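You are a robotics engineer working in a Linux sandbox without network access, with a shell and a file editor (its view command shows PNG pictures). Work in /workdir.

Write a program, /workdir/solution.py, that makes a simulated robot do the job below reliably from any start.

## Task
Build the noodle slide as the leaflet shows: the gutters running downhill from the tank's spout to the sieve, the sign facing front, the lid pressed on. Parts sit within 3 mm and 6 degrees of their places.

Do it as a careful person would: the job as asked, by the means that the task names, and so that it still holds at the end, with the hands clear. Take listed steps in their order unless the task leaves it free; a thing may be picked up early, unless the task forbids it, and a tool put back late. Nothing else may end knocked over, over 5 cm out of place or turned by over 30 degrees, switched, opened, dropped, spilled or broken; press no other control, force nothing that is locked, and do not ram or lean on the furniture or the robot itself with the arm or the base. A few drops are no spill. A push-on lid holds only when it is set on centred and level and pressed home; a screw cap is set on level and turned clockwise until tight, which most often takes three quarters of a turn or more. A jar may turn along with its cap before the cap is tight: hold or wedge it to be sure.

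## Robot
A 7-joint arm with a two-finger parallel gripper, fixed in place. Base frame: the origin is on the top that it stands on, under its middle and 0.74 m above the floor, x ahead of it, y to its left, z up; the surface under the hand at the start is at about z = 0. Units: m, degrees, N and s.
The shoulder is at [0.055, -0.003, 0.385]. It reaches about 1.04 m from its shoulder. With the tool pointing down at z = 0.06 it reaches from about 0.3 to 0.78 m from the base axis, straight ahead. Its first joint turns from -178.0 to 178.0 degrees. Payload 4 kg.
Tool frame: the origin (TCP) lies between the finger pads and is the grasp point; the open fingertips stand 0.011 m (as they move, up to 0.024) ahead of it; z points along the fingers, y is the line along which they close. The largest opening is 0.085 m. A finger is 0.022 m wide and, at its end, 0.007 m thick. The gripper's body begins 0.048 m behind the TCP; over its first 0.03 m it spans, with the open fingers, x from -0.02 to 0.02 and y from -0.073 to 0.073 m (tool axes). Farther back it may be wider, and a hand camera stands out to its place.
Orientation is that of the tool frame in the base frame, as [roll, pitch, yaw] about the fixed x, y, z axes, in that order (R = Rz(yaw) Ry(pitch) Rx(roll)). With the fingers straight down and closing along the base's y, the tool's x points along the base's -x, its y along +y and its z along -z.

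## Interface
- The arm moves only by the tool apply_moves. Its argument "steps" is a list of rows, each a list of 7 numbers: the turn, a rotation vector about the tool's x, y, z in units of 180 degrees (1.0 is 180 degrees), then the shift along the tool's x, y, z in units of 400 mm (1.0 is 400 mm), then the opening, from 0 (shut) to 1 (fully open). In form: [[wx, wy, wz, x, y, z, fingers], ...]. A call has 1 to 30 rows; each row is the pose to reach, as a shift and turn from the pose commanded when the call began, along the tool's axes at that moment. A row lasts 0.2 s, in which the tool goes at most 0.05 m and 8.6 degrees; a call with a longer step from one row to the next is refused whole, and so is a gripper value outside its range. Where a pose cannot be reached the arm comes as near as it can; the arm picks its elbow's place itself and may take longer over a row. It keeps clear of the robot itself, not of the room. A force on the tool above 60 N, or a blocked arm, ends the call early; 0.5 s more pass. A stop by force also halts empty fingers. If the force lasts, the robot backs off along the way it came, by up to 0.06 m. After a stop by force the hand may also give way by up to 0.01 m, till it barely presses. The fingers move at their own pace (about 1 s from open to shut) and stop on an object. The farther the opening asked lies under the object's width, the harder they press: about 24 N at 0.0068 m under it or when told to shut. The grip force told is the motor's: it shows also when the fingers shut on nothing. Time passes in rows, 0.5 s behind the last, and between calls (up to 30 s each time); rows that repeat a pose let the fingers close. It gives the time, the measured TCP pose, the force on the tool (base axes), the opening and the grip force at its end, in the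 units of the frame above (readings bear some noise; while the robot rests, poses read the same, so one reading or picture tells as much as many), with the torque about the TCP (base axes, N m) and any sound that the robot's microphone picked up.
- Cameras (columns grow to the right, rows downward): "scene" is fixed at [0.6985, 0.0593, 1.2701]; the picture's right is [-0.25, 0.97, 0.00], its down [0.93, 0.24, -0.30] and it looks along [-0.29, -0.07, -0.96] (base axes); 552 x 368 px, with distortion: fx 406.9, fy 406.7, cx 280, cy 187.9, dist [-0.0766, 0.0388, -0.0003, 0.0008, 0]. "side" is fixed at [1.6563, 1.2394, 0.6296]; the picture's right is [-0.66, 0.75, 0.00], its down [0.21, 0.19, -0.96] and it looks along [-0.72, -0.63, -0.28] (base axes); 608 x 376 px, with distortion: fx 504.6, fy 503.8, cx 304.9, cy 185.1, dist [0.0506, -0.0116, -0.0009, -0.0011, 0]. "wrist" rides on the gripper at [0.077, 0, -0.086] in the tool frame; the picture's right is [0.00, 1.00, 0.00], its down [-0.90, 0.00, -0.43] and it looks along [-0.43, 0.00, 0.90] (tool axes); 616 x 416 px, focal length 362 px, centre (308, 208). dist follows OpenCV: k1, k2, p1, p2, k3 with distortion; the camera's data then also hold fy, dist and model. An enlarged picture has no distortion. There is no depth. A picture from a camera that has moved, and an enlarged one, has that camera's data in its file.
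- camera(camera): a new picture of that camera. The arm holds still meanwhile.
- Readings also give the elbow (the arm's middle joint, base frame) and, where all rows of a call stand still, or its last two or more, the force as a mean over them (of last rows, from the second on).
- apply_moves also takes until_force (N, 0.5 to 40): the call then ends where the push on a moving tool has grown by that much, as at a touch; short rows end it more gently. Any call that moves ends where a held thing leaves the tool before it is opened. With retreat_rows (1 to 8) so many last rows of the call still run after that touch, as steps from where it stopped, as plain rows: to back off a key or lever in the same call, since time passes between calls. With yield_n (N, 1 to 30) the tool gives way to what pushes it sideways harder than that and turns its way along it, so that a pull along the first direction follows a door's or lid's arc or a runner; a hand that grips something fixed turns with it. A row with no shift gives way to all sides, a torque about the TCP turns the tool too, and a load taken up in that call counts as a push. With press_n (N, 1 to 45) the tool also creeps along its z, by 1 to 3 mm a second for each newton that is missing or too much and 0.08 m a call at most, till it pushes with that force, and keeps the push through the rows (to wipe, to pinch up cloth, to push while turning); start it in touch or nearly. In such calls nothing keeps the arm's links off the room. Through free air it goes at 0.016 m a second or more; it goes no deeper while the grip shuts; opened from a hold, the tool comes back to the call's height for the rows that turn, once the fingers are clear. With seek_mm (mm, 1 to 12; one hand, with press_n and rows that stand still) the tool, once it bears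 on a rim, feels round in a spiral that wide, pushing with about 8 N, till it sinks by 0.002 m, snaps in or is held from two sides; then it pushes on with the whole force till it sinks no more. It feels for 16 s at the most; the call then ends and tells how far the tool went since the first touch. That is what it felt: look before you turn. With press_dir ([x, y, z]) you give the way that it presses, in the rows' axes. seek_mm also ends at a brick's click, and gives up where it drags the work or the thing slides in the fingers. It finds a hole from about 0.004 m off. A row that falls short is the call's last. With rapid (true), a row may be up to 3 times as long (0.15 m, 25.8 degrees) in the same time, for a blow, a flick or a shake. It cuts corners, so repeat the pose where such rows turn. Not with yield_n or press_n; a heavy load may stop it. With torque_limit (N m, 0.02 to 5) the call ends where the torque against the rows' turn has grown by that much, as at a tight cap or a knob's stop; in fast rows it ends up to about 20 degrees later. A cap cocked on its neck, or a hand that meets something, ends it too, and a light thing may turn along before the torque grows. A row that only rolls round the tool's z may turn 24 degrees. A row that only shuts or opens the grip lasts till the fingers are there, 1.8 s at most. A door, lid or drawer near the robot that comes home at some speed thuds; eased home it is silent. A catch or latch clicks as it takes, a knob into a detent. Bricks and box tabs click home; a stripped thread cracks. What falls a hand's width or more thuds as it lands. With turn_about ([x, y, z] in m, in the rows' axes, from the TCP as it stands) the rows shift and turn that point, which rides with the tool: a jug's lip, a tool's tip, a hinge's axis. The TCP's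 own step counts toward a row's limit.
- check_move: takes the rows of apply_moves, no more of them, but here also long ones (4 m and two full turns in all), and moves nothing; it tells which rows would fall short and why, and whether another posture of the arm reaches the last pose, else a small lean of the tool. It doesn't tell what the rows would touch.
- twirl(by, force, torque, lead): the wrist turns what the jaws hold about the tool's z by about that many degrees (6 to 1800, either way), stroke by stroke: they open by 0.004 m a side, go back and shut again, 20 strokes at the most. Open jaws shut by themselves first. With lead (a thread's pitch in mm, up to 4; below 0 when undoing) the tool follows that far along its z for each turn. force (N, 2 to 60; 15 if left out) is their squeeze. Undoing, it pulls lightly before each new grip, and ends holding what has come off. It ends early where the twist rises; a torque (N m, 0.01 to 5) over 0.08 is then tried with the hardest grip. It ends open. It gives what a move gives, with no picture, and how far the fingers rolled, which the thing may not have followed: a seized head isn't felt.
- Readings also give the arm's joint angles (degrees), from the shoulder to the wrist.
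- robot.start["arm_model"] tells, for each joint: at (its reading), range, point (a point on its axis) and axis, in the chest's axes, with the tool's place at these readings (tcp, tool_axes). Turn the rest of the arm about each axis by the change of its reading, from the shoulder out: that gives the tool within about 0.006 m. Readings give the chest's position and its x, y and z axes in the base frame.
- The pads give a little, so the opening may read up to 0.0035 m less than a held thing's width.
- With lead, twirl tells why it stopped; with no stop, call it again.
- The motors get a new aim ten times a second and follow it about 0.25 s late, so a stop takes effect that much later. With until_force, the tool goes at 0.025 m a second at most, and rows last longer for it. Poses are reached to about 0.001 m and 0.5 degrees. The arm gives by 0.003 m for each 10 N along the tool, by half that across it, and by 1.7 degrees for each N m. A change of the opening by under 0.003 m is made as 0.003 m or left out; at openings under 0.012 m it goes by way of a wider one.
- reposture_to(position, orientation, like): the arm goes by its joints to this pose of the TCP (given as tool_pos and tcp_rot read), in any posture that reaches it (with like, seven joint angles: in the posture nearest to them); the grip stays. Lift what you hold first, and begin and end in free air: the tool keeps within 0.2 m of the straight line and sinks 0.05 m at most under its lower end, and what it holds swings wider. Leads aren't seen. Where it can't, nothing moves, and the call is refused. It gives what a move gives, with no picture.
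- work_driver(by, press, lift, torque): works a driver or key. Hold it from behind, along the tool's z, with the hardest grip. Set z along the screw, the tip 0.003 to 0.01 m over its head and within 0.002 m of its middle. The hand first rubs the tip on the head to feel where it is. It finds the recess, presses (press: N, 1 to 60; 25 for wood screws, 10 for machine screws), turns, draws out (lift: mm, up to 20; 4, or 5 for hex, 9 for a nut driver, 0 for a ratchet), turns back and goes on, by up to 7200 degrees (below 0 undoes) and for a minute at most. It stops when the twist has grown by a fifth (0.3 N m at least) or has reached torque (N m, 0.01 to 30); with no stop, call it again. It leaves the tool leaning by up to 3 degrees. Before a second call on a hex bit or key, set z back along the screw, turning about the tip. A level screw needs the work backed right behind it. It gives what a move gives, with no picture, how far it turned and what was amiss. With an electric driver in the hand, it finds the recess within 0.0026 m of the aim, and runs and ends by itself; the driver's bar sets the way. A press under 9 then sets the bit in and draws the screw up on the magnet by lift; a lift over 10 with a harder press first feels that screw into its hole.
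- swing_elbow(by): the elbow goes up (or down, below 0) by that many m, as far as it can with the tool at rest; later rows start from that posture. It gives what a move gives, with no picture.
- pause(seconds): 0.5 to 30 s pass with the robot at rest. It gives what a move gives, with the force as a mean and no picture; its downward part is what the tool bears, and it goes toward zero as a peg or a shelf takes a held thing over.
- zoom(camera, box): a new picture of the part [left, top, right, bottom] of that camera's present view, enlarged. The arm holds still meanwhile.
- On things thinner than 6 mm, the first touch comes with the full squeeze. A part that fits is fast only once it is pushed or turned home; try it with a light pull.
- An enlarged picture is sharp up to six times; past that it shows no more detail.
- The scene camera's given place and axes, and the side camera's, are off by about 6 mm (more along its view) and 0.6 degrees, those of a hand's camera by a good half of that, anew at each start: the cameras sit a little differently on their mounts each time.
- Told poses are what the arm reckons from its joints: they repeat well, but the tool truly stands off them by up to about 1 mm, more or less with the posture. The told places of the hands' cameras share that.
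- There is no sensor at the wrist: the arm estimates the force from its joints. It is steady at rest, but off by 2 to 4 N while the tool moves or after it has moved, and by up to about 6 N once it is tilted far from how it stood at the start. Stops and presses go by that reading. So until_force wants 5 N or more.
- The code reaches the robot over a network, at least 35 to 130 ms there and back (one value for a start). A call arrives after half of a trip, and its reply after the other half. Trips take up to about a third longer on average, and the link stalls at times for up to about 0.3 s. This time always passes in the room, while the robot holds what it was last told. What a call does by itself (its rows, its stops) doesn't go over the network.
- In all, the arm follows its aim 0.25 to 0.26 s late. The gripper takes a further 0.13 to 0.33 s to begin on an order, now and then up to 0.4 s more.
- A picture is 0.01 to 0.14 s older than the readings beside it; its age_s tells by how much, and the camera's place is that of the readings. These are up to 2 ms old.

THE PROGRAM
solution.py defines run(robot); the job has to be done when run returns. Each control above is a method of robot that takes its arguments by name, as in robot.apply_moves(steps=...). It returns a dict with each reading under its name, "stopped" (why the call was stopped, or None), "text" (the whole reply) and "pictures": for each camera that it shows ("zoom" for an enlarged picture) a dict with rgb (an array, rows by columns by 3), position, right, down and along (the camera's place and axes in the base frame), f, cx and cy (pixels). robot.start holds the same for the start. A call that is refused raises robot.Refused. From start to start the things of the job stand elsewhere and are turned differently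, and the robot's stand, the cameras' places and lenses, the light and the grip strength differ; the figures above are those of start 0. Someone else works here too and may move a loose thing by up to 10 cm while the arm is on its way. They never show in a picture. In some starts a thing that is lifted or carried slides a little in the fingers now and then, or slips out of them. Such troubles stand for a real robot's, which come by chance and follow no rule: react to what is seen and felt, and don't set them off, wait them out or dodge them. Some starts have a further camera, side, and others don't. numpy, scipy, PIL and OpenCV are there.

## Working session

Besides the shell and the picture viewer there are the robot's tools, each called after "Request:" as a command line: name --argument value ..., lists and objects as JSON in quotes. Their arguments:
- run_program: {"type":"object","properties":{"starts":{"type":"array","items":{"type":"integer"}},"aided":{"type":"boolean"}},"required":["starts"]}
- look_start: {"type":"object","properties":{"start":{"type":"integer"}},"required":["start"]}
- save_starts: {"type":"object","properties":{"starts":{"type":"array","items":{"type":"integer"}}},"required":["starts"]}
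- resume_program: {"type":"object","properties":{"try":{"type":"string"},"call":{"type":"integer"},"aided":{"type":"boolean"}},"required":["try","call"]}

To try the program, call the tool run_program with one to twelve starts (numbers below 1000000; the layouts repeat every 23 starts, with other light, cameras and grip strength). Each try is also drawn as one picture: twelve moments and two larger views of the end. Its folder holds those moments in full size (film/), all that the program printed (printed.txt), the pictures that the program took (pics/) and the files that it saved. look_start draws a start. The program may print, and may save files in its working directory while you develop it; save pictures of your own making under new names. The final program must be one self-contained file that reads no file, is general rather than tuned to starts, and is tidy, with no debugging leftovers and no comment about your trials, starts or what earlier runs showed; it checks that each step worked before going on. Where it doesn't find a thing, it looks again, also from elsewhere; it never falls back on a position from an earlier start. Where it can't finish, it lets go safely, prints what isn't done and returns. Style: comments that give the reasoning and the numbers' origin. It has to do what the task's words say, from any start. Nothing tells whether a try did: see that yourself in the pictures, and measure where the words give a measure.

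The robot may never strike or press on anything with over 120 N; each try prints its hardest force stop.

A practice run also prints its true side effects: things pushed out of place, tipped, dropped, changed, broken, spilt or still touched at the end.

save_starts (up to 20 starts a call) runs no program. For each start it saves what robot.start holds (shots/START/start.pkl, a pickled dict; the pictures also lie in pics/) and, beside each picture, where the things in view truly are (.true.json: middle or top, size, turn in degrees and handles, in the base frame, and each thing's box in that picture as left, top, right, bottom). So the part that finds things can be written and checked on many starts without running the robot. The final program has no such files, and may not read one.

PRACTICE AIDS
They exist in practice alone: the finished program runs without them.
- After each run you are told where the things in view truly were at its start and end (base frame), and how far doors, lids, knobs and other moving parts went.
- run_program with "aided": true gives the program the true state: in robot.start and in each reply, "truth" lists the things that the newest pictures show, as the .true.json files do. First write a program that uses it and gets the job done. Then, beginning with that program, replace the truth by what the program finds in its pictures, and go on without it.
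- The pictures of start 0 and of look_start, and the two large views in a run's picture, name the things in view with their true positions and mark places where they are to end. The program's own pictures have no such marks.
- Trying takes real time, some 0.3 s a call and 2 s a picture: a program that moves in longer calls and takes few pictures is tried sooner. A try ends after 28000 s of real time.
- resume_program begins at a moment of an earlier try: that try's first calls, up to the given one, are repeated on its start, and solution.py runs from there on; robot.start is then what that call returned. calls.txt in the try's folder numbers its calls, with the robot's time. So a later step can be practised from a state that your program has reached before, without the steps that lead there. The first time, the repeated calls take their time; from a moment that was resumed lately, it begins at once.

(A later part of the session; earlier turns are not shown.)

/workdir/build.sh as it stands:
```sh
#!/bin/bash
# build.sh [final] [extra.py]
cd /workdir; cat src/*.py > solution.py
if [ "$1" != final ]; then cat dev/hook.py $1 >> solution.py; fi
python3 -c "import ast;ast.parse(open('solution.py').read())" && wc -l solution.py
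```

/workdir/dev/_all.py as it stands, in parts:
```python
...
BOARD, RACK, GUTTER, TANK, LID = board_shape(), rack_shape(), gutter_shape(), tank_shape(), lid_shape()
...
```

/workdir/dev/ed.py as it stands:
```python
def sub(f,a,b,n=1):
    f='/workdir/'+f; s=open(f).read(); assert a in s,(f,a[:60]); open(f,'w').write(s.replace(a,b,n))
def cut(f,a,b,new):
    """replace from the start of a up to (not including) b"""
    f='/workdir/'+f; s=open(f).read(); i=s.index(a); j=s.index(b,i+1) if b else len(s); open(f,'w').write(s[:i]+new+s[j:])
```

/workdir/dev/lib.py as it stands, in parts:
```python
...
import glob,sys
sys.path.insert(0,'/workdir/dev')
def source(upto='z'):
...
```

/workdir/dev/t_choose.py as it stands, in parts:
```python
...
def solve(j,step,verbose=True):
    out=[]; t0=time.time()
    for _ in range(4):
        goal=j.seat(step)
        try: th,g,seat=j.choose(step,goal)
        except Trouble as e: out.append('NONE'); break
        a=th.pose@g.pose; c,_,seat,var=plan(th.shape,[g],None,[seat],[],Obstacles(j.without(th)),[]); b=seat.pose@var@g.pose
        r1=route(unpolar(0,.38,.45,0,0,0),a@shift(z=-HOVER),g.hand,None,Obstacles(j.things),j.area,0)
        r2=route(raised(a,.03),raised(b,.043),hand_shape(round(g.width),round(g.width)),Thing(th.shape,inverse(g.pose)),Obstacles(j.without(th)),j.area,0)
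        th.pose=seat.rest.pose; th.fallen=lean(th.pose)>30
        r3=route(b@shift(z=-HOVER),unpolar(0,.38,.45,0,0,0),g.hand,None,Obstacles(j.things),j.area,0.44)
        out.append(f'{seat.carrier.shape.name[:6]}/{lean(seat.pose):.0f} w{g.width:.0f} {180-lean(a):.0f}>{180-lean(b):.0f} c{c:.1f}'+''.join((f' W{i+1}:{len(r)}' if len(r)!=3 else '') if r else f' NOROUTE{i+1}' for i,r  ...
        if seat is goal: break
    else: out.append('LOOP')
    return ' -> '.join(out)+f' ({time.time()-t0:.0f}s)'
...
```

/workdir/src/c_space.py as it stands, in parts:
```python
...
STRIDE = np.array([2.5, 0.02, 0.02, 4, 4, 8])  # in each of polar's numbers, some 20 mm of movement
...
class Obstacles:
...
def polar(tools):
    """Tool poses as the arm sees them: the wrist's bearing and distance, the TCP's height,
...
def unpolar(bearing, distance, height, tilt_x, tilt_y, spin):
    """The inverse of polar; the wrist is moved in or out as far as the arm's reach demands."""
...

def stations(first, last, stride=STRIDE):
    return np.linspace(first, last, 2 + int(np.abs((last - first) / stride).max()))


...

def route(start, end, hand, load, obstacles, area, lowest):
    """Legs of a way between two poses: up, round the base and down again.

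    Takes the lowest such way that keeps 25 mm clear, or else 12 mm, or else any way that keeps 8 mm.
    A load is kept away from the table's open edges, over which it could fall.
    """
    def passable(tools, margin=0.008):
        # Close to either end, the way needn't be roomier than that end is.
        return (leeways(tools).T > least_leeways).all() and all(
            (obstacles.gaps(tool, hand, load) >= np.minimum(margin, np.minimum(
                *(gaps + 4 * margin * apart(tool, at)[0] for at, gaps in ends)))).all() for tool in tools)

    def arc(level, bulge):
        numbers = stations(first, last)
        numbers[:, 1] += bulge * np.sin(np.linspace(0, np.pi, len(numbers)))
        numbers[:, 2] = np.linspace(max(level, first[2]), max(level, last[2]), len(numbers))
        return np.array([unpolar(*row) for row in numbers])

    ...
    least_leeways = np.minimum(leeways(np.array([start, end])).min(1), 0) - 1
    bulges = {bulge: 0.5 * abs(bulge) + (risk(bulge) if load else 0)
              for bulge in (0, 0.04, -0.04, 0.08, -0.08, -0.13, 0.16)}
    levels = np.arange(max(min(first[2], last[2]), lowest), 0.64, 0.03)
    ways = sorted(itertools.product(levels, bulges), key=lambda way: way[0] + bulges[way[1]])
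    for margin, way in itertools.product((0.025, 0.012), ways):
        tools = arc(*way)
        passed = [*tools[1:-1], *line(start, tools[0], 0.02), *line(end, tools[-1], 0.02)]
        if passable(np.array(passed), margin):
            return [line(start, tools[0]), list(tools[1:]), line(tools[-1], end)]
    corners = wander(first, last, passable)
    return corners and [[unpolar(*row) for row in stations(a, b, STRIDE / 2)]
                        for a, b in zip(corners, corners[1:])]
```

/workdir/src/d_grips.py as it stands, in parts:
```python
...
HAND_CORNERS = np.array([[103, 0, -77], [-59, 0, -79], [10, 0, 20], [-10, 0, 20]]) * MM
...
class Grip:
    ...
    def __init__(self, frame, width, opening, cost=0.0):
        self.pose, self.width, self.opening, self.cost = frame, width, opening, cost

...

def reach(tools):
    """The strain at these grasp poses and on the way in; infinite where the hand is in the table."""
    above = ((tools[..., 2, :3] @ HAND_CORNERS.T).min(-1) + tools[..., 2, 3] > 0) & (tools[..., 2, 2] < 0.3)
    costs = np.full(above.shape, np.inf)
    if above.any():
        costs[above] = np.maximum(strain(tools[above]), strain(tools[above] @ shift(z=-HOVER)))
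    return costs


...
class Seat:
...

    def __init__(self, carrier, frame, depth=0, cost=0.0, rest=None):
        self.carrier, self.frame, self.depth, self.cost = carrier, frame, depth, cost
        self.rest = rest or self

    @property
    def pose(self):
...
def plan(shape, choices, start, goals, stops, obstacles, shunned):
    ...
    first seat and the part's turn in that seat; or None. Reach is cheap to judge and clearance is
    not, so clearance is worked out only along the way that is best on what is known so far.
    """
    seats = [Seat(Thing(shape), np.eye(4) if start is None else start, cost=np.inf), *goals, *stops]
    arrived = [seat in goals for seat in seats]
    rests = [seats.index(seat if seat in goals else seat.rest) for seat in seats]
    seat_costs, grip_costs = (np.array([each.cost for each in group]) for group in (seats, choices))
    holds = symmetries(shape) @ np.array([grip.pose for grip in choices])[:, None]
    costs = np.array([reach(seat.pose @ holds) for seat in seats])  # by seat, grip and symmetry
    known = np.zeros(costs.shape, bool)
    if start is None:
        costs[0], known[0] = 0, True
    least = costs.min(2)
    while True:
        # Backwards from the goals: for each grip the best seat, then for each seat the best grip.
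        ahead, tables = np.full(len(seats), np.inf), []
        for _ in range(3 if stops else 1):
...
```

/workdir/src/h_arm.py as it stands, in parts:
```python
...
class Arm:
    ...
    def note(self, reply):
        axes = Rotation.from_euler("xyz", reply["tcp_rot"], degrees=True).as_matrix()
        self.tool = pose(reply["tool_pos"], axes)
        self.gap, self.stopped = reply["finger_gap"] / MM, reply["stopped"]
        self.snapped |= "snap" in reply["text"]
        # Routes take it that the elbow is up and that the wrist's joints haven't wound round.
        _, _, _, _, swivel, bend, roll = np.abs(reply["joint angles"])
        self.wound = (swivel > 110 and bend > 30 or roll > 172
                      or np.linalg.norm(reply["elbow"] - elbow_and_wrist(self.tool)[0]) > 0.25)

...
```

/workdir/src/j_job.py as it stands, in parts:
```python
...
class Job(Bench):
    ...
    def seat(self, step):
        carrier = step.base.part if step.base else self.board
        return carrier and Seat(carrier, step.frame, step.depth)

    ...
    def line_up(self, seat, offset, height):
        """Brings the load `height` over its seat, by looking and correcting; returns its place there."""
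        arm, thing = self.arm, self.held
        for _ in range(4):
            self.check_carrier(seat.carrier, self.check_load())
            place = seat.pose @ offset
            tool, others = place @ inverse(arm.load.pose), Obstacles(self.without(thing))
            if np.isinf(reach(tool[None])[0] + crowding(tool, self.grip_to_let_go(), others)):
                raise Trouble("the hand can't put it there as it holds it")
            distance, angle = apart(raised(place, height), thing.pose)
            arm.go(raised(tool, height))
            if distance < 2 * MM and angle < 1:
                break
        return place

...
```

```bash
cd /workdir && cat > /tmp/e2.py <<'E'
import sys; sys.path.insert(0,'/workdir/dev')
from ed import *
f='src/c_space.py'
cut(f,'def stations(','def route(','''def stations(first, last, stride=STRIDE / 2):
    return np.linspace(first, last, 2 + int(np.abs((last - first) / stride).max()))


def wander(first, last, passable):
    """The corners of a way between two polar poses: trees of random moves grow from both till they meet."""
    def clear(point):
        return passable(unpolar(*point)[None])

    def grow(tree, target):
        way = tree[np.linalg.norm(([way[-1] for way in tree] - target) / STRIDE, axis=1).argmin()]
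        ways = [way + [point] for point in itertools.takewhile(clear, stations(way[-1], target)[1:])]
        tree += ways
        return ways[-1] if ways else way

    low, high = np.minimum(first, last) - 6 * STRIDE, np.maximum(first, last) + 6 * STRIDE
    high[2], trees, random = 0.6, ([[first]], [[last]]), np.random.default_rng(0)
    for order in (1, -1) * 300:
        ours, theirs = trees[::order]
        way = grow(ours, random.uniform(low, high))
        rest = grow(theirs, way[-1])
        if np.allclose(way[-1], rest[-1]):
            corners = (way + rest[-2::-1])[::order]
            for at in range(len(corners) - 2, 0, -1):
                if all(map(clear, stations(corners[at - 1], corners[at + 1]))):
                    del corners[at]
            return corners
    return None


''')
sub(f,"or else 12 mm, or else any way that keeps 8 mm.","or else 12 mm; failing that, any way round.")
sub(f,"def passable(tools, margin=0.008):","def passable(tools, margin=0.015, slope=0.03):")
sub(f,"gaps + 4 * margin * apart","gaps + slope * apart")
sub(f,"numbers = stations(first, last)\n","numbers = stations(first, last, STRIDE)\n")
sub(f,"passable(np.array(passed), margin):","passable(np.array(passed), margin, 4 * margin):")
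sub(f,'''    return corners and [[unpolar(*row) for row in stations(a, b, STRIDE / 2)]
                        for a, b in zip(corners, corners[1:])]''','''    return corners and [[unpolar(*row) for row in stations(a, b)] for a, b in zip(corners, corners[1:])]''')
f='src/h_arm.py'
sub(f,'''        _, _, _, _, swivel, bend, roll = np.abs(reply["joint angles"])
        self.wound = (swivel > 110 and bend > 30 or roll > 172
''','''        swivel, bend, roll = reply["joint angles"][4:]
        self.wound = (abs(swivel) > 110 and abs(bend) > 30 or abs(roll - polar(self.tool)[5]) > 150
''')
f='dev/t_choose.py'
sub(f,"(f' W{i+1}:{len(r)}' if len(r)!=3 else '')","(f' W{i+1}:{len(r)}' if isinstance(r[0],list) and len(r)!=3 else '')")
E
python /tmp/e2.py && ./build.sh && export OMP_NUM_THREADS=1 OPENBLAS_NUM_THREADS=1 && cd dev && 
(python t_choose.py sign 015_start2 015_start3 015_start4 > /tmp/a.txt; python t_choose.py 1 0,2,3,4,5,7,9,10,12,14,15,16,17 015_start0 015_start3 016_start1 >> /tmp/a.txt &  python t_choose.py 2 1,2,3,4,6,8,9,11,13,14,15,16,17 015_start2 015_start4 017_start3 > /tmp/b.txt; wait; cat /tmp/a.txt /tmp/b.txt)
```

```text
1908 solution.py
015_start2 table/92 w40 13>12 c6.7 W2:2 W3:1 -> rack/0 w40 17>75 c5.5 W3:1 -> board/0 w40 15>15 c0.5 (10s) | lid tank/0 w18 0>0 c0.7 (1s)
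015_start3 rack/0 w40 18>75 c8.8 W3:2 -> board/0 w11 0>0 c1.1 (2s) | lid tank/0 w18 0>0 c0.7 (0s)
015_start4 table/90 w11 0>0 c5.3 -> board/0 w11 30>60 c2.7 W3:2 (7s) | lid tank/0 w18 0>0 c0.7 (1s)
3 0 cup lean 180 at [ 0.53 -0.36  0.02] table/90 w49 30>60 c9.8 W3:1 -> board/0 w49 47>45 c1.2 W3:1 (7s)
0 2 tub lean 180 at [0.32 0.33 0.02] NONE (0s)
0 3 sieve lean 180 at [0.54 0.02 0.02] NONE (0s)
3 4 1-ring pole lean 90 at [0.4  0.42 0.02] rack/0 w29 30>60 c6.1 W3:1 -> board/0 w29 16>16 c0.9 (6s)
3 5 2-ring pole lean 90 at [0.42 0.29 0.02] board/0 w29 32>60 c1.5 W3:1 (2s)
3 7 4-ring pole lean 90 at [0.15 0.15 0.02] board/0 w29 23>75 c2.9 NOROUTE2 (15s)
1 9 6-ring pole lean 90 at [0.34 0.39 0.02] board/0 w29 30>60 c6.0 W3:1 (6s)
3 10 gutter lean 83 at [0.16 0.17 0.02] NONE (2s)
1 12 gutter lean 175 at [0.4  0.31 0.02] table/83 w34 30>67 c10.2 -> 3-ring/0 w34 8>75 c2.6 W3:1 (1s)
1 14 gutter lean 83 at [ 0.25 -0.43  0.02] table/20 w34 8>55 c10.2 -> 5-ring/0 w44 0>0 c0.2 (3s)
1 15 tank lean 90 at [ 0.43 -0.37  0.02] 6-ring/0 w56 16>75 c6.7 (3s)
0 16 sign lean 92 at [0.49 0.23 0.01] rack/0 w40 17>75 c8.8 W3:1 -> board/0 w40 15>15 c0.5 (2s)
0 17 lid lean 143 at [ 0.3  -0.39  0.02] table/40 w58 38>65 c8.6 -> tank/0 w18 0>0 c0.7 (2s)
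3 1 cup lean 90 at [0.39 0.23 0.02] board/0 w49 47>45 c1.2 W3:1 (1s)
3 2 tub lean 180 at [ 0.46 -0.18  0.04] NONE (0s)
2 3 sieve lean 180 at [0.42 0.35 0.02] NONE (0s)
4 4 1-ring pole lean 90 at [0.39 0.36 0.02] board/0 w29 15>75 c6.9 W3:1 (1s)
4 6 3-ring pole lean 90 at [0.4  0.33 0.01] board/0 w29 16>75 c8.4 W3:1 (1s)
2 8 5-ring pole lean 90 at [0.51 0.34 0.02] board/0 w29 15>75 c8.1 W3:2 (6s)
3 9 6-ring pole lean 90 at [0.52 0.25 0.02] board/0 w29 45>45 c1.7 W3:2 (3s)
3 11 gutter lean 83 at [0.35 0.46 0.02] 2-ring/0 w34 8>75 c6.5 W3:2 -> 2-ring/0 w44 0>0 c0.8 (2s)
2 13 gutter lean 175 at [ 0.37 -0.46  0.02] table/83 w34 45>52 c9.1 W3:1 -> table/20 w34 8>55 c10.0 W3:1 -> 4-ring/0 w44 16>16 c0.8 (10s)
4 14 gutter lean 175 at [ 0.46 -0.49  0.02] table/83 w34 45>52 c8.6 W3:1 -> table/20 w34 8>55 c9.4 W3:1 -> 5-ring/0 w44 0>0 c0.1 (8s)
4 15 tank lean 90 at [ 0.48 -0.39  0.04] 6-ring/0 w56 47>45 c2.0 (4s)
4 16 sign lean 90 at [ 0.15 -0.35  0.02] table/90 w11 15>15 c5.8 -> board/0 w11 30>60 c2.7 W3:2 (8s)
3 17 lid lean 143 at [0.51 0.46 0.02] tank/0 w58 38>105 c6.4 (2s)
```

```bash
cd /workdir && cat > /tmp/e3.py <<'E'
import sys; sys.path.insert(0,'/workdir/dev')
from ed import *
f='src/d_grips.py'
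sub(f,'''def reach(tools):
    """The strain at these grasp poses and on the way in; infinite where the hand is in the table."""
    above = ((tools[..., 2, :3] @ HAND_CORNERS.T).min(-1) + tools[..., 2, 3] > 0) & (tools[..., 2, 2] < 0.3)
''','''def reach(tools, most_tilt):
    """The strain at these grasp poses and on the way in; infinite where the hand is in the table."""
    above = (tools[..., 2, :3] @ HAND_CORNERS.T).min(-1) + tools[..., 2, 3] > 0
    above &= -tools[..., 2, 2] > np.cos(np.radians(most_tilt))
''')
sub(f,'''    def __init__(self, carrier, frame, depth=0, cost=0.0, rest=None):
        self.carrier, self.frame, self.depth, self.cost = carrier, frame, depth, cost
        self.rest = rest or self
''','''    def __init__(self, carrier, frame, depth=0, cost=0.0, rest=None):
        self.carrier, self.frame, self.depth, self.cost = carrier, frame, depth, cost
        self.rest = rest or self
        self.most_tilt = 35 if carrier.shape is TANK and depth else 107  # the lid is pressed from above
''')
sub(f,"reach(seat.pose @ holds)","reach(seat.pose @ holds, seat.most_tilt)")
sub('src/j_job.py',"reach(tool[None])[0]","reach(tool[None], seat.most_tilt + 5)[0]")
E
python /tmp/e3.py && ./build.sh
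```

```text
1910 solution.py
```

Request:
run_program --starts '[0,3,4,5]' --aided true

```text
start 0: the program ran to its end; ended at 1174 s after 600 calls; force stops 0; side effects: none; picture: runs/018_start0/film.png
truly, at the start (base frame, m): slide board middle [0.314, -0.067, 0.016], turned 85.0 degrees; one ring bamboo pole middle [0.202, 0.496, 0.038], turned 119.0 degrees; two ring bamboo pole middle [-0.024, 0.459, 0.058], turned 28.0 degrees; three ring bamboo pole middle [0.2, 0.33, 0.085], turned 90.0 degrees; four ring bamboo pole middle [0.14, 0.39, 0.105], turned 90.0 degrees; five ring bamboo pole middle [0.14, 0.27, 0.125], turned 90.0 degrees; six ring bamboo pole middle [0.14, 0.33, 0.145], turned 90.0 degrees; bamboo gutter middle [0.546, -0.498, 0.024], turned -102.0 degrees; bamboo gutter middle [0.425, -0.448, 0.024], turned 86.0 degrees; bamboo gutter middle [0.345, -0.426, 0.024], turned 90.0 degrees; bamboo gutter middle [0.261, -0.408, 0.024], turned 76.0 degrees; bamboo gutter middle [0.158, -0.41, 0.024], turned 91.0 degrees; wooden tub middle [0.318, 0.254, 0.018], turned 75.0 degrees; noodle sieve middle [0.309, 0.44, 0.018], turned -7.0 degrees; dipping cup middle [0.509, 0.145, 0.024], turned 45.0 degrees; dipping cup middle [0.519, 0.273, 0.024], turned 122.0 degrees
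truly, at the end (base frame, m): slide board middle [0.314, -0.067, 0.016], turned 85.0 degrees; one ring bamboo pole middle [0.386, -0.113, 0.049], turned -5.0 degrees; two ring bamboo pole middle [0.397, 0.031, 0.069], turned -94.0 degrees; three ring bamboo pole middle [0.309, 0.099, 0.089], turned 85.0 degrees; four ring bamboo pole middle [0.242, 0.009, 0.109], turned -4.0 degrees; five ring bamboo pole middle [0.231, -0.136, 0.129], turned -5.0 degrees; six ring bamboo pole middle [0.222, -0.247, 0.149], turned -5.0 degrees; bamboo gutter middle [0.308, 0.099, 0.175], turned -4.0 degrees; bamboo gutter middle [0.231, -0.136, 0.255], turned 86.0 degrees; bamboo gutter middle [0.398, 0.032, 0.135], turned -94.0 degrees; bamboo gutter middle [0.242, 0.008, 0.215], turned 85.0 degrees; bamboo gutter middle [0.386, -0.112, 0.095], turned -95.0 degrees; wooden tub middle [0.365, -0.219, 0.044], turned -5.0 degrees; noodle sieve middle [0.365, -0.219, 0.058], turned -118.0 degrees; dipping cup middle [0.318, 0.018, 0.05], turned -34.0 degrees; dipping cup middle [0.311, -0.072, 0.05], turned 74.0 degrees
T 64 travel stopped in row 6: the held thing left th
T 85 choose it isn't to be found
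T 482 travel stopped in row 5: the held thing left th
calls 600 cpu 106

start 3: the program ran to its end; ended at 1580 s after 786 calls; force stops 0; side effects: none; picture: runs/018_start3/film.png
truly, at the start (base frame, m): slide board middle [0.363, -0.06, 0.016], turned -96.0 degrees; one ring bamboo pole middle [0.231, 0.588, 0.038], turned -88.0 degrees; two ring bamboo pole middle [0.034, 0.409, 0.058], turned 174.0 degrees; three ring bamboo pole middle [0.2, 0.33, 0.085], turned 90.0 degrees; four ring bamboo pole middle [0.14, 0.39, 0.105], turned 90.0 degrees; five ring bamboo pole middle [0.14, 0.27, 0.125], turned 90.0 degrees; six ring bamboo pole middle [0.14, 0.33, 0.145], turned 90.0 degrees; bamboo gutter middle [0.488, -0.416, 0.024], turned 105.0 degrees; bamboo gutter middle [0.39, -0.401, 0.024], turned 93.0 degrees; bamboo gutter middle [0.314, -0.426, 0.024], turned 94.0 degrees; bamboo gutter middle [0.231, -0.411, 0.024], turned 95.0 degrees; bamboo gutter middle [0.14, -0.385, 0.024], turned 90.0 degrees; wooden tub middle [0.328, 0.295, 0.018], turned 26.0 degrees; noodle sieve middle [0.294, 0.475, 0.018], turned 101.0 degrees; dipping cup middle [0.453, 0.341, 0.024], turned 137.0 degrees; dipping cup middle [0.4, 0.456, 0.024], turned -7.0 degrees
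truly, at the end (base frame, m): slide board middle [0.363, -0.06, 0.016], turned -96.0 degrees; one ring bamboo pole middle [0.293, -0.012, 0.049], turned 84.0 degrees; two ring bamboo pole middle [0.277, -0.156, 0.069], turned 84.0 degrees; three ring bamboo pole middle [0.363, -0.226, 0.089], turned -6.0 degrees; four ring bamboo pole middle [0.433, -0.139, 0.109], turned -6.0 degrees; five ring bamboo pole middle [0.448, 0.006, 0.129], turned -6.0 degrees; six ring bamboo pole middle [0.461, 0.117, 0.149], turned -6.0 degrees; bamboo gutter middle [0.293, -0.014, 0.095], turned 84.0 degrees; bamboo gutter middle [0.363, -0.226, 0.175], turned 174.0 degrees; bamboo gutter middle [0.277, -0.157, 0.135], turned 84.0 degrees; bamboo gutter middle [0.449, 0.007, 0.255], turned -96.0 degrees; bamboo gutter middle [0.433, -0.138, 0.215], turned -96.0 degrees; wooden tub middle [0.315, 0.094, 0.044], turned 8.0 degrees; noodle sieve middle [0.316, 0.094, 0.058], turned 68.0 degrees; dipping cup middle [0.366, -0.055, 0.05], turned 83.0 degrees; dipping cup middle [0.356, -0.144, 0.05], turned -61.0 degrees
T 268 pick it isn't where it was
T 443 put the hand can't put it there as it holds 
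T 485 put the hand can't put it there as it holds 
T 533 travel stopped in row 17: the arm was blocked (
T 581 travel stopped in row 12: the arm was blocked (
T 628 travel stopped in row 11: the arm was blocked (
T 678 travel stopped in row 17: the arm was blocked (
T 725 travel stopped in row 12: the arm was blocked (
T 770 put the hand can't put it there as it holds 
Not done: the sign in its hole. the hand can't put it there as it holds it
Not done: the lid pressed on the tank.
calls 786 cpu 133

start 4: the program ran to its end; ended at 1691 s after 909 calls; force stops 0; side effects: none; picture: runs/018_start4/film.png
truly, at the start (base frame, m): slide board middle [0.325, -0.049, 0.016], turned 101.0 degrees; one ring bamboo pole middle [0.034, 0.548, 0.038], turned 162.0 degrees; two ring bamboo pole middle [0.351, 0.544, 0.058], turned -40.0 degrees; three ring bamboo pole middle [0.2, 0.33, 0.085], turned 90.0 degrees; four ring bamboo pole middle [0.14, 0.39, 0.105], turned 90.0 degrees; five ring bamboo pole middle [0.14, 0.27, 0.125], turned 90.0 degrees; six ring bamboo pole middle [0.14, 0.33, 0.145], turned 90.0 degrees; bamboo gutter middle [0.495, -0.48, 0.024], turned -83.0 degrees; bamboo gutter middle [0.396, -0.424, 0.024], turned 83.0 degrees; bamboo gutter middle [0.308, -0.392, 0.024], turned 93.0 degrees; bamboo gutter middle [0.237, -0.397, 0.024], turned 88.0 degrees; bamboo gutter middle [0.166, -0.417, 0.024], turned -95.0 degrees; wooden tub middle [0.405, 0.267, 0.018], turned 93.0 degrees; noodle sieve middle [0.335, 0.412, 0.018], turned 112.0 degrees; dipping cup middle [0.531, 0.241, 0.024], turned 58.0 degrees; dipping cup middle [0.236, 0.542, 0.024], turned 28.0 degrees
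truly, at the end (base frame, m): slide board middle [0.325, -0.049, 0.016], turned 101.0 degrees; one ring bamboo pole middle [0.407, -0.074, 0.049], turned 11.0 degrees; two ring bamboo pole middle [0.379, 0.068, 0.069], turned -79.0 degrees; three ring bamboo pole middle [0.277, 0.109, 0.089], turned 101.0 degrees; four ring bamboo pole middle [0.236, 0.004, 0.109], turned 11.0 degrees; five ring bamboo pole middle [0.263, -0.138, 0.129], turned 11.0 degrees; six ring bamboo pole middle [0.284, -0.248, 0.149], turned 100.0 degrees; bamboo gutter middle [0.407, -0.073, 0.095], turned -79.0 degrees; bamboo gutter middle [0.379, 0.069, 0.135], turned -79.0 degrees; bamboo gutter middle [0.236, 0.004, 0.215], turned 100.0 degrees; bamboo gutter middle [0.264, -0.139, 0.255], turned 101.0 degrees; bamboo gutter middle [0.276, 0.109, 0.175], turned 11.0 degrees; wooden tub middle [0.415, -0.183, 0.044], turned 58.0 degrees; noodle sieve middle [0.416, -0.183, 0.058], turned 33.0 degrees; dipping cup middle [0.323, -0.055, 0.05], turned 9.0 degrees; dipping cup middle [0.306, 0.034, 0.05], turned -39.0 degrees
T 537 put it doesn't go in
T 662 put it doesn't go in
T 730 put it doesn't go in
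T 813 choose there is no way to take hold of it
calls 909 cpu 253

start 5: the program ran to its end; ended at 1591 s after 777 calls; force stops 1, the hardest at 63 N; side effects: none; picture: runs/018_start5/film.png
truly, at the start (base frame, m): slide board middle [0.318, -0.025, 0.016], turned -93.0 degrees; one ring bamboo pole middle [0.133, 0.543, 0.038], turned -56.0 degrees; two ring bamboo pole middle [0.262, 0.358, 0.058], turned 97.0 degrees; three ring bamboo pole middle [0.2, 0.33, 0.085], turned 90.0 degrees; four ring bamboo pole middle [0.14, 0.39, 0.105], turned 90.0 degrees; five ring bamboo pole middle [0.14, 0.27, 0.125], turned 90.0 degrees; six ring bamboo pole middle [0.14, 0.33, 0.145], turned 90.0 degrees; bamboo gutter middle [0.472, -0.408, 0.024], turned 90.0 degrees; bamboo gutter middle [0.4, -0.402, 0.024], turned 82.0 degrees; bamboo gutter middle [0.324, -0.353, 0.024], turned 91.0 degrees; bamboo gutter middle [0.247, -0.45, 0.024], turned 81.0 degrees; bamboo gutter middle [0.161, -0.414, 0.024], turned 89.0 degrees; wooden tub middle [0.377, 0.302, 0.018], turned -44.0 degrees; noodle sieve middle [0.304, 0.489, 0.018], turned -163.0 degrees; dipping cup middle [0.452, 0.539, 0.024], turned -105.0 degrees; dipping cup middle [0.518, 0.347, 0.024], turned 32.0 degrees
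truly, at the end (base frame, m): slide board middle [0.318, -0.025, 0.016], turned -93.0 degrees; one ring bamboo pole middle [0.245, 0.019, 0.049], turned 177.0 degrees; two ring bamboo pole middle [0.238, -0.126, 0.069], turned -3.0 degrees; three ring bamboo pole middle [0.328, -0.19, 0.089], turned -2.0 degrees; four ring bamboo pole middle [0.392, -0.098, 0.109], turned -4.0 degrees; five ring bamboo pole middle [0.399, 0.047, 0.129], turned -3.0 degrees; six ring bamboo pole middle [0.033, 0.134, 0.015], turned 79.0 degrees; bamboo gutter middle [0.392, -0.097, 0.215], turned -93.0 degrees; bamboo gutter middle [0.399, 0.048, 0.255], turned -94.0 degrees; bamboo gutter middle [0.329, -0.19, 0.175], turned 177.0 degrees; bamboo gutter middle [0.238, -0.127, 0.135], turned 87.0 degrees; bamboo gutter middle [0.245, 0.018, 0.095], turned 87.0 degrees; wooden tub middle [0.262, 0.127, 0.044], turned -47.0 degrees; noodle sieve middle [0.261, 0.126, 0.058], turned 180.0 degrees; dipping cup middle [0.316, -0.109, 0.05], turned 109.0 degrees; dipping cup middle [0.32, -0.02, 0.05], turned -12.0 degrees
T 537 choose it isn't to be found
T 580 put the hand can't put it there as it holds 
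T 628 travel the arm doesn't get there
T 630 go stopped in row 6: the held thing left th
T 669 pick it isn't where it was
T 719 go stopped in row 3: the force on the tool 
T 721 go stopped in row 4: the held thing left th
T 747 pick it isn't where it was
T 775 choose it isn't to be found
Not done: the 6-ring pole in its hole. it isn't to be found
Not done: the tank on the 6-ring pole. it isn't to be found
Not done: the lid pressed on the tank.
calls 777 cpu 217
```

```bash
cd /workdir; python dev/odd.py 018_start0; python dev/odd.py 018_start3 | cut -c1-170
```

```text
== 018_start0
 0 #30  NOTE stock done 0 missing [] cpu 19
 2 #64 PUT !! TROUBLE in travel stopped in row 6: the held thing left the tool; the commanded pose is now the measured one
 2 #85 PUT NOTE search cup 1 merit -0.27 agree 0.10 [320.0 17.9 25.6 | -0.0 0.1 90.1] T [ 9. 89.9 -0.4] yaw 0.0 tilt 0
 2 #85 PUT NOTE search cup 6 merit -1.00 agree 0.00 None 
 2 #85 PUT NOTE search cup 24 merit -1.00 agree 0.00 None 
 2 #85 PUT NOTE search cup 27 merit 0.41 agree 0.29 [32.8 -188.3 62.5 | 2.6 -8.5 -0.7] T [-281.8 -117.3 36.2] yaw 0.0 tilt 0
 2 #85 PUT NOTE stock done 1 missing ['cup'] cpu 26
 3 #85 PUT !! TROUBLE in choose it isn't to be found
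 3 #104 PUT NOTE search cup 1 merit 0.21 agree 0.31 [532.7 113.3 -0.1 | 0.0 -0.0 -14.0] T [ 1.7 1.3 -1.1] yaw 0.0 tilt 90
 3 #104 PUT NOTE search cup 6 merit 0.86 agree 0.78 [508.6 113.9 22.7 | 72.2 61.9 67.8] T [ 1.4 -0.7 -1.4] yaw 0.0 tilt 90
 3 #111 PUT  cup q=0.83 [-0.8 0.1 1.9 | 4.0 1.8 1.0] T [ 0.7 -0.1 -0.3] yaw 0.0 tilt 90
 3 #111 PUT NOTE stock done 1 missing [] cpu 30
 4 #111 PUT NOTE detour table [420.0 460.0 10.4 | 19.6 19.6 88.4]
 4 #126 PUT  board [0.0 0.0 0.0 | 0.0 0.0 0.0] agree 0.00 0
 4 #128 PUT  board [0.0 0.0 0.0 | 0.0 0.0 0.0] agree 0.00 0
 19 #470 PUT NOTE detour rack [140.0 455.2 6.9 | 0.1 -0.0 90.0]
 19 #482 PUT !! TROUBLE in travel stopped in row 5: the held thing left the tool; the commanded pose is now the measured one
 19 #504 PUT NOTE search sign 3 merit 1.04 agree 0.77 [-14.1 395.7 13.1 | 31.0 112.6 107.8] 
 19 #511 PUT NOTE stock done 16 missing [] cpu 88
 20 #511 PUT NOTE detour rack [200.0 270.2 6.8 | 0.1 -0.0 90.0]
 20 #525 PUT  rack q=0.00 [0.0 0.0 0.0 | 0.0 0.0 0.0] 
 20 #525 PUT  board [0.0 0.0 0.0 | 0.0 0.0 0.0] agree 0.00 0
 20 #527 PUT  board [0.0 0.0 0.0 | 0.0 0.0 0.0] agree 0.00 0
 20 #547 PUT  sign q=0.67 [-2.2 0.2 -5.1 | 0.1 1.1 -0.3] 
 21 #576 PUT  stopped in row 12: the force on the tool heard: snap
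 21 #576 PUT  feel True left [1.6 -3.4 23.8 | -0.4 -0.4 -0.0]
 21 #600 PUT NOTE stock done 18 missing [] cpu 106
== 018_start3
 0 #30  NOTE stock done 0 missing [] cpu 19
 11 #268 PICK  gutter q=0.17 [10.7 -72.9 0.0 | 0.0 0.0 -1.4] T [-72.1 -57.3 0.5] yaw -0.5 tilt 0
 11 #268 PICK !! TROUBLE in pick it isn't where it was
 11 #289 PICK NOTE search gutter 1 merit 1.12 agree 0.75 [197.1 -372.4 0.1 | 0.0 0.0 93.3] T [-0.8 0.6 -0. ] yaw 0.3 tilt 0
 11 #296 PICK NOTE stock done 10 missing [] cpu 62
 18 #431 PUT NOTE detour rack [139.5 454.7 7.4 | 0.1 -0.0 90.0]
 18 #443 PUT !! TROUBLE in put the hand can't put it there as it holds it
 18 #449 PUT  board [-0.2 0.1 -0.0 | 0.0 0.1 -0.2] agree 0.00 0
 18 #451 PUT  board [-0.2 0.1 -0.0 | 0.0 0.1 -0.2] agree 0.00 0
 18 #457 PUT NOTE wander 2
 18 #475 PUT NOTE stock done 16 missing [] cpu 86
 19 #475 PUT NOTE detour rack [139.5 454.7 7.4 | 0.1 -0.0 90.0]
 19 #485 PUT !! TROUBLE in put the hand can't put it there as it holds it
 19 #501 PUT NOTE wander 2
 19 #519 PUT NOTE stock done 16 missing [] cpu 91
 20 #519 PUT NOTE detour rack [139.5 454.7 7.4 | 0.1 -0.0 90.0]
 20 #533 PUT !! TROUBLE in travel stopped in row 17: the arm was blocked (upper arm on something outside); the commanded pose is now the measured one
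 20 #548 PUT NOTE wander 2
 20 #566 PUT NOTE stock done 16 missing [] cpu 97
 21 #566 PUT NOTE detour rack [139.5 389.7 7.3 | 0.1 -0.0 90.0]
 21 #581 PUT !! TROUBLE in travel stopped in row 12: the arm was blocked (upper arm on something outside); the commanded pose is now the measured one
 21 #596 PUT NOTE wander 2
 21 #614 PUT NOTE stock done 16 missing [] cpu 104
 22 #614 PUT NOTE detour rack [199.6 329.7 7.1 | 0.1 -0.0 90.0]
 22 #628 PUT !! TROUBLE in travel stopped in row 11: the arm was blocked (forearm on something outside); the commanded pose is now the measured one
 22 #643 PUT NOTE wander 2
 22 #662 PUT NOTE stock done 16 missing [] cpu 111
 23 #662 PUT NOTE detour rack [139.5 454.7 7.4 | 0.1 -0.0 90.0]
 23 #678 PUT !! TROUBLE in travel stopped in row 17: the arm was blocked (upper arm on something outside); the commanded pose is now the measured one
 23 #687 PUT  board [0.0 0.0 0.0 | 0.0 0.0 0.0] agree 0.36 3
 23 #693 PUT NOTE wander 2
 23 #711 PUT NOTE stock done 16 missing [] cpu 117
 24 #711 PUT NOTE detour rack [139.5 389.7 7.3 | 0.1 -0.0 90.0]
 24 #725 PUT !! TROUBLE in travel stopped in row 12: the arm was blocked (upper arm on something outside); the commanded pose is now the measured one
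 24 #740 PUT NOTE wander 2
 24 #758 PUT NOTE stock done 16 missing [] cpu 124
 25 #758 PUT NOTE detour rack [199.6 329.7 7.1 | 0.1 -0.0 90.0]
 25 #770 PUT !! TROUBLE in put the hand can't put it there as it holds it
```

View /workdir/runs/018_start3/film.png

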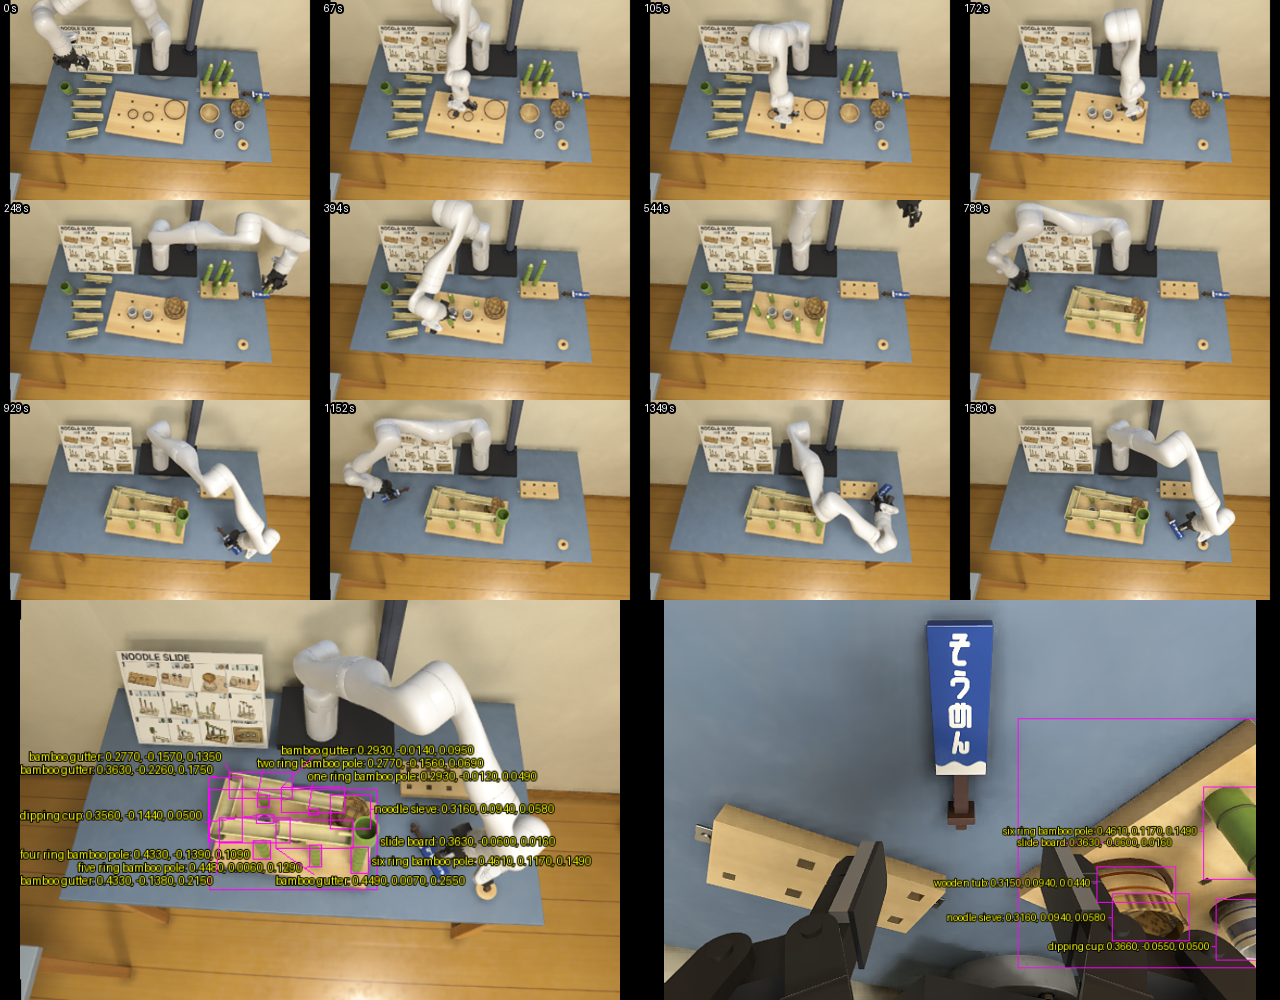

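```bash
cd /workdir && awk '/#431 /,/#446 /' runs/018_start3/log.txt | cut -c1-200; awk '/#528 /,/#534 /' runs/018_start3/log.txt | cut -c1-200;  awk '/#625 /,/#629 /' runs/018_start3/log.txt | cut -c1-200; python dev/odd.py 018_start4 | grep -v "board \[" | cut -c1-150 | head -70
```

```text
  #431 camera 
   board [-0.2 0.1 -0.0 | 0.0 0.1 -0.2] agree 0.86 74
   refine tank q=0.88 [-0.7 0.9 -0.9 | 0.1 0.0 0.2] 
STEP sign in its hole cpu 75
NOTE detour rack [139.5 454.7 7.4 | 0.1 -0.0 90.0]
 PICK sign [185.5 496.7 13.0 | 0.9 129.7 124.1] opening 58 polar [79.42  0.7   0.03 -2.98 17.28  9.79]
  #432 t=815.3 n=3  [0.4612, 0.1164, 0.4113] F [1.5, -1.0, -1.6] gap 0.058 q [ 13  16  -4  87   1  78 -84]  
  #433 t=819.0 n=15  [0.3281, 0.2881, 0.2988] F [1.9, -2.5, -1.0] gap 0.058 q [ 31  26 -24  97  12  68 -48]  
  #434 t=823.3 n=15  [0.1879, 0.6133, 0.1889] F [0.8, -1.1, -0.3] gap 0.058 q [ 76  76 -31  18  32 106   4]  
  #435 t=824.9 n=5  [0.1891, 0.6149, 0.0991] F [0.3, 0.6, -0.6] gap 0.058 q [ 75  82 -30  22  31  97   3]  
  #436 t=826.4 n=4  [0.1875, 0.6152, 0.0989] F [0.1, 0.0, 0.1] gap 0.058 q [ 75  81 -30  23  31  97   3]  
   at [0.4 0.2 -0.2 | -0.1 -0.2 -0.3]
  #437 camera 
   refine sign q=0.63 [-0.1 0.7 0.3 | -0.1 0.0 -0.0] 
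  #438 t=828.9 n=4  [0.1866, 0.6153, 0.0989] F [1.5, -1.4, -1.3] gap 0.058 q [ 75  82 -30  22  31  97   3]  
   at [-0.5 -0.6 -0.3 | 0.0 0.2 0.2]
  #439 t=832.9 n=17 {'until_force': 8} [0.1869, 0.5934, 0.0275] F [2.9, -0.9, -0.3] gap 0.058 q [ 72  83 -32  34  34  85  -1]  
   feel False left [0.2 0.2 -0.2 | 0.0 0.2 0.2]
  #440 camera 
   refine sign q=0.61 [0.1 0.2 0.3 | -0.2 0.0 0.1] 
  #441 t=834.9 n=3  [0.1869, 0.5935, 0.0277] F [2.8, -1.1, -0.3] gap 0.04 q [ 72  83 -32  34  34  85  -1]  
  #442 t=836.6 n=6  [0.1868, 0.5939, 0.0575] F [0.7, -1.0, -2.7] gap 0.04 q [ 72  80 -32  35  34  87  -1]  
   at [-0.0 0.6 -0.2 | -0.0 0.1 0.1]
  #443 camera 
   refine sign q=0.58 [0.1 -0.2 0.2 | -0.4 0.0 0.0] 
   refine sign q=0.59 [-0.0 -0.0 0.0 | -0.0 0.0 0.0] 
   refine sign q=0.59 [-0.0 0.0 -0.0 | 0.0 -0.0 -0.0] 
 PUT sign on rack 1
!! TROUBLE in put the hand can't put it there as it holds it
  #444 pause 
 PUT sign on rack 134
  #445 t=845.1 n=4  [0.1871, 0.5941, 0.0871] F [1.4, -0.2, -2.6] gap 0.04 q [ 71  78 -32  36  33  89  -1]  
  #446 t=847.9 n=11  [-0.0108, 0.5486, 0.0855] F [0.0, -1.2, -0.7] gap 0.04 q [ 82  70 -35  58  30  76 -23]  
  #528 t=1008.3 n=6  [0.2542, -0.5079, 0.0587] F [2.5, -1.4, -1.8] gap 0.04 q [-66  67   4  61  -2  70   9]  
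  #529 camera 
   refine sign q=0.62 [-0.1 -0.0 -0.0 | -0.0 -0.0 0.0] 
   refine sign q=0.62 [0.0 0.0 0.0 | 0.0 0.0 -0.0] 
 PUT sign on rack 1
  #530 t=1011.6 n=6  [0.2539, -0.5076, 0.1491] F [1.2, -0.8, -1.6] gap 0.04 q [-66  59   4  60  -1  78   9]  
  #531 t=1016.7 n=21  [0.5783, -0.2049, 0.1488] F [0.5, 0.6, -1.0] gap 0.04 q [-36  73 -20  39   0  96  42]  
  #532 t=1021.5 n=21  [0.5398, 0.2342, 0.1478] F [2.7, 0.1, -1.6] gap 0.04 q [ -3  81 -38  40  -2  99  78]  
  #533 t=1026.3 n=21  [0.274, 0.4388, 0.1604] F [4.1, -0.2, -1.7] gap 0.04 q [ 20  85 -50  58  -4  89 112] stopped in row 17: the arm was blocked ( the upper arm leant on something, up to 69 N hardest
!! TROUBLE in travel stopped in row 17: the arm was blocked (upper arm on something outside); the commanded pose is now the measured one
  #534 pause 
  #625 t=1222.3 n=14  [0.2551, -0.5074, 0.3586] F [1.1, -0.3, -1.6] gap 0.04 q [-67  50   2  41   1 106   9]  hardest press of base, trunk or arm so far: 68 N stops so far: 2
  #626 t=1227.3 n=22  [0.3693, -0.0442, 0.3589] F [1.7, -0.3, -0.1] gap 0.04 q [-46  34 -35  90  -5  94  53]  hardest press of base, trunk or arm so far: 68 N stops so far: 2
  #627 t=1232.3 n=22  [0.2188, 0.3298, 0.3594] F [3.2, -1.6, -2.5] gap 0.04 q [  6  73 -70  79  -4  97 108]  hardest press of base, trunk or arm so far: 68 N stops so far: 2
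  #628 t=1236.0 n=11  [0.23, 0.3312, 0.1609] F [3.6, -0.1, -1.8] gap 0.04 q [  9  88 -58  74   8  90 123] stopped in row 11: the arm was blocked ( the forearm leant on something, up to 67 N hardest pr
!! TROUBLE in travel stopped in row 11: the arm was blocked (forearm on something outside); the commanded pose is now the measured one
  #629 pause 
== 018_start4
 0 #32  NOTE stock done 0 missing [] cpu 19
 17 #400 PUT NOTE detour table [437.4 520.0 19.9 | -127.3 0.0 127.3]
 17 #432 PUT NOTE wander 3
 18 #463 PUT  tank q=0.14 [1.3 0.2 0.0 | -0.0 -0.0 0.3] 
 18 #465 PUT  tank q=0.14 [-0.8 1.1 0.0 | -0.0 -0.0 -0.1] 
 18 #467 PUT  feel True left [0.9 -0.9 21.8 | -0.2 0.2 0.1]
 18 #469 PUT  tank q=0.13 [0.2 -0.6 -0.0 | -0.0 -0.0 -0.1] 
 18 #471 PUT  tank q=0.26 [0.1 0.8 0.0 | -0.0 0.1 0.1] 
 18 #473 PUT  feel True left [1.1 -0.7 21.6 | 0.1 -0.2 -0.3]
 18 #475 PUT  tank q=0.13 [-0.3 0.4 0.0 | 0.0 -0.0 -0.0] 
 18 #477 PUT  tank q=0.11 [-0.2 0.4 -0.0 | -0.0 0.0 0.1] 
 18 #479 PUT  feel True left [0.5 0.2 22.0 | 0.2 -0.3 0.2]
 18 #481 PUT  tank q=0.14 [-1.0 0.4 0.0 | -0.0 0.0 -1.0] 
 18 #484 PUT  tank q=0.09 [-1.1 0.4 0.0 | -0.0 -0.0 -0.3] 
 18 #486 PUT  feel True left [1.0 -0.5 21.4 | 0.1 -0.5 0.3]
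 18 #488 PUT  tank q=0.09 [-0.3 -0.0 0.0 | -0.0 0.0 0.2] 
 18 #490 PUT  tank q=0.22 [0.8 1.0 0.0 | -0.0 0.1 0.7] 
 18 #492 PUT  feel True left [0.6 -0.5 21.9 | -0.1 -0.1 0.0]
 18 #494 PUT  tank q=0.13 [0.3 -0.1 0.0 | -0.1 0.0 0.2] 
 18 #496 PUT  tank q=0.23 [0.7 0.4 0.0 | 0.1 -0.2 0.2] 
 18 #500 PUT  feel True left [1.0 -0.4 21.5 | -0.1 -0.4 -0.2]
 18 #502 PUT  tank q=0.24 [0.6 1.8 0.0 | -0.0 -0.1 -0.2] 
 18 #504 PUT  tank q=0.21 [-0.2 -1.1 0.0 | -0.1 0.1 0.4] 
 18 #506 PUT  tank q=0.28 [-0.3 1.1 0.0 | -0.1 0.2 0.8] 
 18 #508 PUT  feel True left [1.2 -0.2 21.4 | -0.2 0.2 0.1]
 18 #510 PUT  tank q=0.22 [0.4 0.8 0.0 | -0.1 0.1 0.5] 
 18 #512 PUT  tank q=0.08 [-0.9 -0.9 -0.0 | 0.0 -0.0 -0.2] 
 18 #514 PUT  tank q=0.19 [0.7 -0.3 0.0 | 0.0 -0.2 -0.1] 
 18 #516 PUT  tank q=0.10 [-0.8 0.3 -0.0 | 0.0 0.0 0.2] 
 18 #519 PUT  feel True left [0.4 -0.5 21.5 | 0.1 0.2 -0.3]
 18 #521 PUT  tank q=0.12 [-0.1 0.0 -0.0 | 0.0 -0.0 -0.0] 
 18 #523 PUT  tank q=0.10 [-1.3 0.1 0.0 | -0.1 -0.0 -1.3] 
 18 #525 PUT  tank q=0.16 [-0.2 0.4 0.0 | -0.1 0.0 0.0] 
 18 #527 PUT  tank q=0.12 [-1.1 0.2 0.0 | -0.1 0.0 -0.2] 
 18 #529 PUT  feel True left [0.7 -0.6 21.6 | 0.0 -0.0 0.2]
 18 #531 PUT  tank q=0.13 [-0.5 -0.0 0.0 | -0.1 0.0 -0.1] 
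 18 #533 PUT  tank q=0.12 [-1.0 -1.0 -0.0 | 0.0 -0.1 -0.5] 
 18 #536 PUT  feel True left [0.5 0.0 21.8 | 0.2 -0.2 0.0]
 18 #537 PUT !! TROUBLE in put it doesn't go in
 18 #573 PUT NOTE search 6p 1 merit 0.47 agree 0.30 [276.5 -258.6 -0.0 | 0.0 -0.1 11.0] T [ -2.7 -2.7 -11.5] yaw -0.0 tilt 5
 18 #573 PUT NOTE search 6p 4 merit 0.69 agree 0.50 [285.0 -246.8 11.3 | 2.2 -4.0 53.8] T [ 0.1 0.5 -0.6] yaw 42.8 tilt 5
 18 #573 PUT NOTE search 6p 16 merit 0.34 agree 0.15 [90.1 -420.6 13.2 | -18.6 27.2 63.0] T [-160.6 -98.9 -18.3] yaw -36.7 tilt 5
 18 #573 PUT NOTE search 6p 18 merit 0.67 agree 0.45 [283.6 -249.1 49.0 | 2.4 -4.1 45.6] T [-2. -2. 37.1] yaw 34.6 tilt 5
 18 #573 PUT NOTE search tank 1 merit 0.02 agree 0.16 [141.7 -178.3 -0.0 | -0.0 0.0 106.3] 
 18 #573 PUT NOTE search tank 14 merit 0.09 agree 0.18 [276.0 -255.7 261.8 | 2.2 2.3 99.6] 
 18 #573 PUT NOTE search tank 56 merit 0.11 agree 0.11 [80.3 -405.7 79.1 | -67.9 71.9 10.6] 
 18 #573 PUT NOTE search tank 63 merit 0.80 agree 0.54 [273.5 -264.7 273.4 | 4.6 2.4 -126.3] 
 18 #580 PUT  6p q=0.69 [-0.0 0.0 -0.1 | -0.1 -0.0 1.6] T [ 0.2 0.6 -0.6] yaw 44.5 tilt 5
 18 #587 PUT  tank q=0.71 [-0.8 0.8 -1.6 | 6.3 8.3 -131.8] 
 18 #587 PUT NOTE stock done 15 missing [] cpu 155
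 19 #591 PICK  6p q=0.78 [-0.3 -0.6 0.8 | -0.4 -0.6 0.8] T [-1.3 0.9 0.2] yaw -44.7 tilt 5
 19 #594 PICK  6p q=0.83 [0.1 0.6 -0.6 | -0.1 -0.2 0.9] T [-1.6 1.5 -0.4] yaw -43.8 tilt 5
 19 #597 PICK  6p q=0.80 [0.3 0.2 0.0 | 0.1 -0.0 0.1] T [-0.7 1.8 -0.8] yaw -43.8 tilt 5
 19 #597 PICK  6p q=0.81 [-0.1 0.0 0.0 | 0.1 0.1 -0.1] T [-0.6 1.7 -0.7] yaw -43.8 tilt 5
 19 #600 PUT  6p q=0.84 [-0.1 -0.1 -0.0 | -0.0 -0.1 -0.1] T [-1.7 1. -0.4] yaw -44.3 tilt 0
 19 #602 PUT  6p q=0.82 [0.2 -0.0 -0.0 | -0.0 -0.2 -0.0] T [-2.1 0.8 -0.3] yaw -43.9 tilt 0
 19 #604 PUT  feel True left [0.6 -0.4 26.4 | -0.1 0.3 0.0]
 19 #606 PUT  6p q=0.83 [-0.0 0.0 -0.0 | 0.0 -0.0 -0.0] T [-2. 0.7 -0.9] yaw -43.9 tilt 1
 19 #608 PUT  6p q=0.82 [0.1 -0.1 -0.0 | -0.0 -0.1 -0.0] T [-2. 0. -0.4] yaw -43.9 tilt 1
 19 #610 PUT  feel True left [0.5 0.1 26.2 | -0.0 0.1 -0.1]
 19 #612 PUT  6p q=0.83 [-0.1 0.0 0.0 | 0.0 -0.0 0.0] T [-2.4 0.9 -0.3] yaw -43.9 tilt 1
 19 #614 PUT  6p q=0.84 [0.0 -0.0 0.0 | -0.0 -0.1 0.0] T [-2.7 0.2 -0.2] yaw -44.1 tilt 1
 19 #616 PUT  feel True left [0.4 -0.2 26.2 | 0.2 0.0 -0.3]
 19 #618 PUT  6p q=0.83 [0.1 -0.1 0.0 | -0.0 -0.1 -0.0] T [-1.9 -0.2 -0.4] yaw -44.1 tilt 1
 19 #620 PUT  6p q=0.82 [0.1 -0.1 -0.0 | -0.1 0.1 -0.1] T [-1.7 0.1 0.1] yaw -44.1 tilt 1
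 19 #622 PUT  feel True left [0.7 -0.4 26.3 | -0.2 0.4 0.1]
 19 #624 PUT  6p q=0.82 [0.1 -0.0 0.0 | -0.0 0.0 -0.1] T [-1.5 0.1 -0.5] yaw -44.1 tilt 1
 19 #626 PUT  6p q=0.82 [0.0 -0.1 -0.0 | -0.0 -0.1 -0.1] T [-1.9 0.8 -0.3] yaw -43.9 tilt 1
 19 #628 PUT  feel True left [0.4 -0.4 26.5 | 0.3 0.1 -0.1]
```

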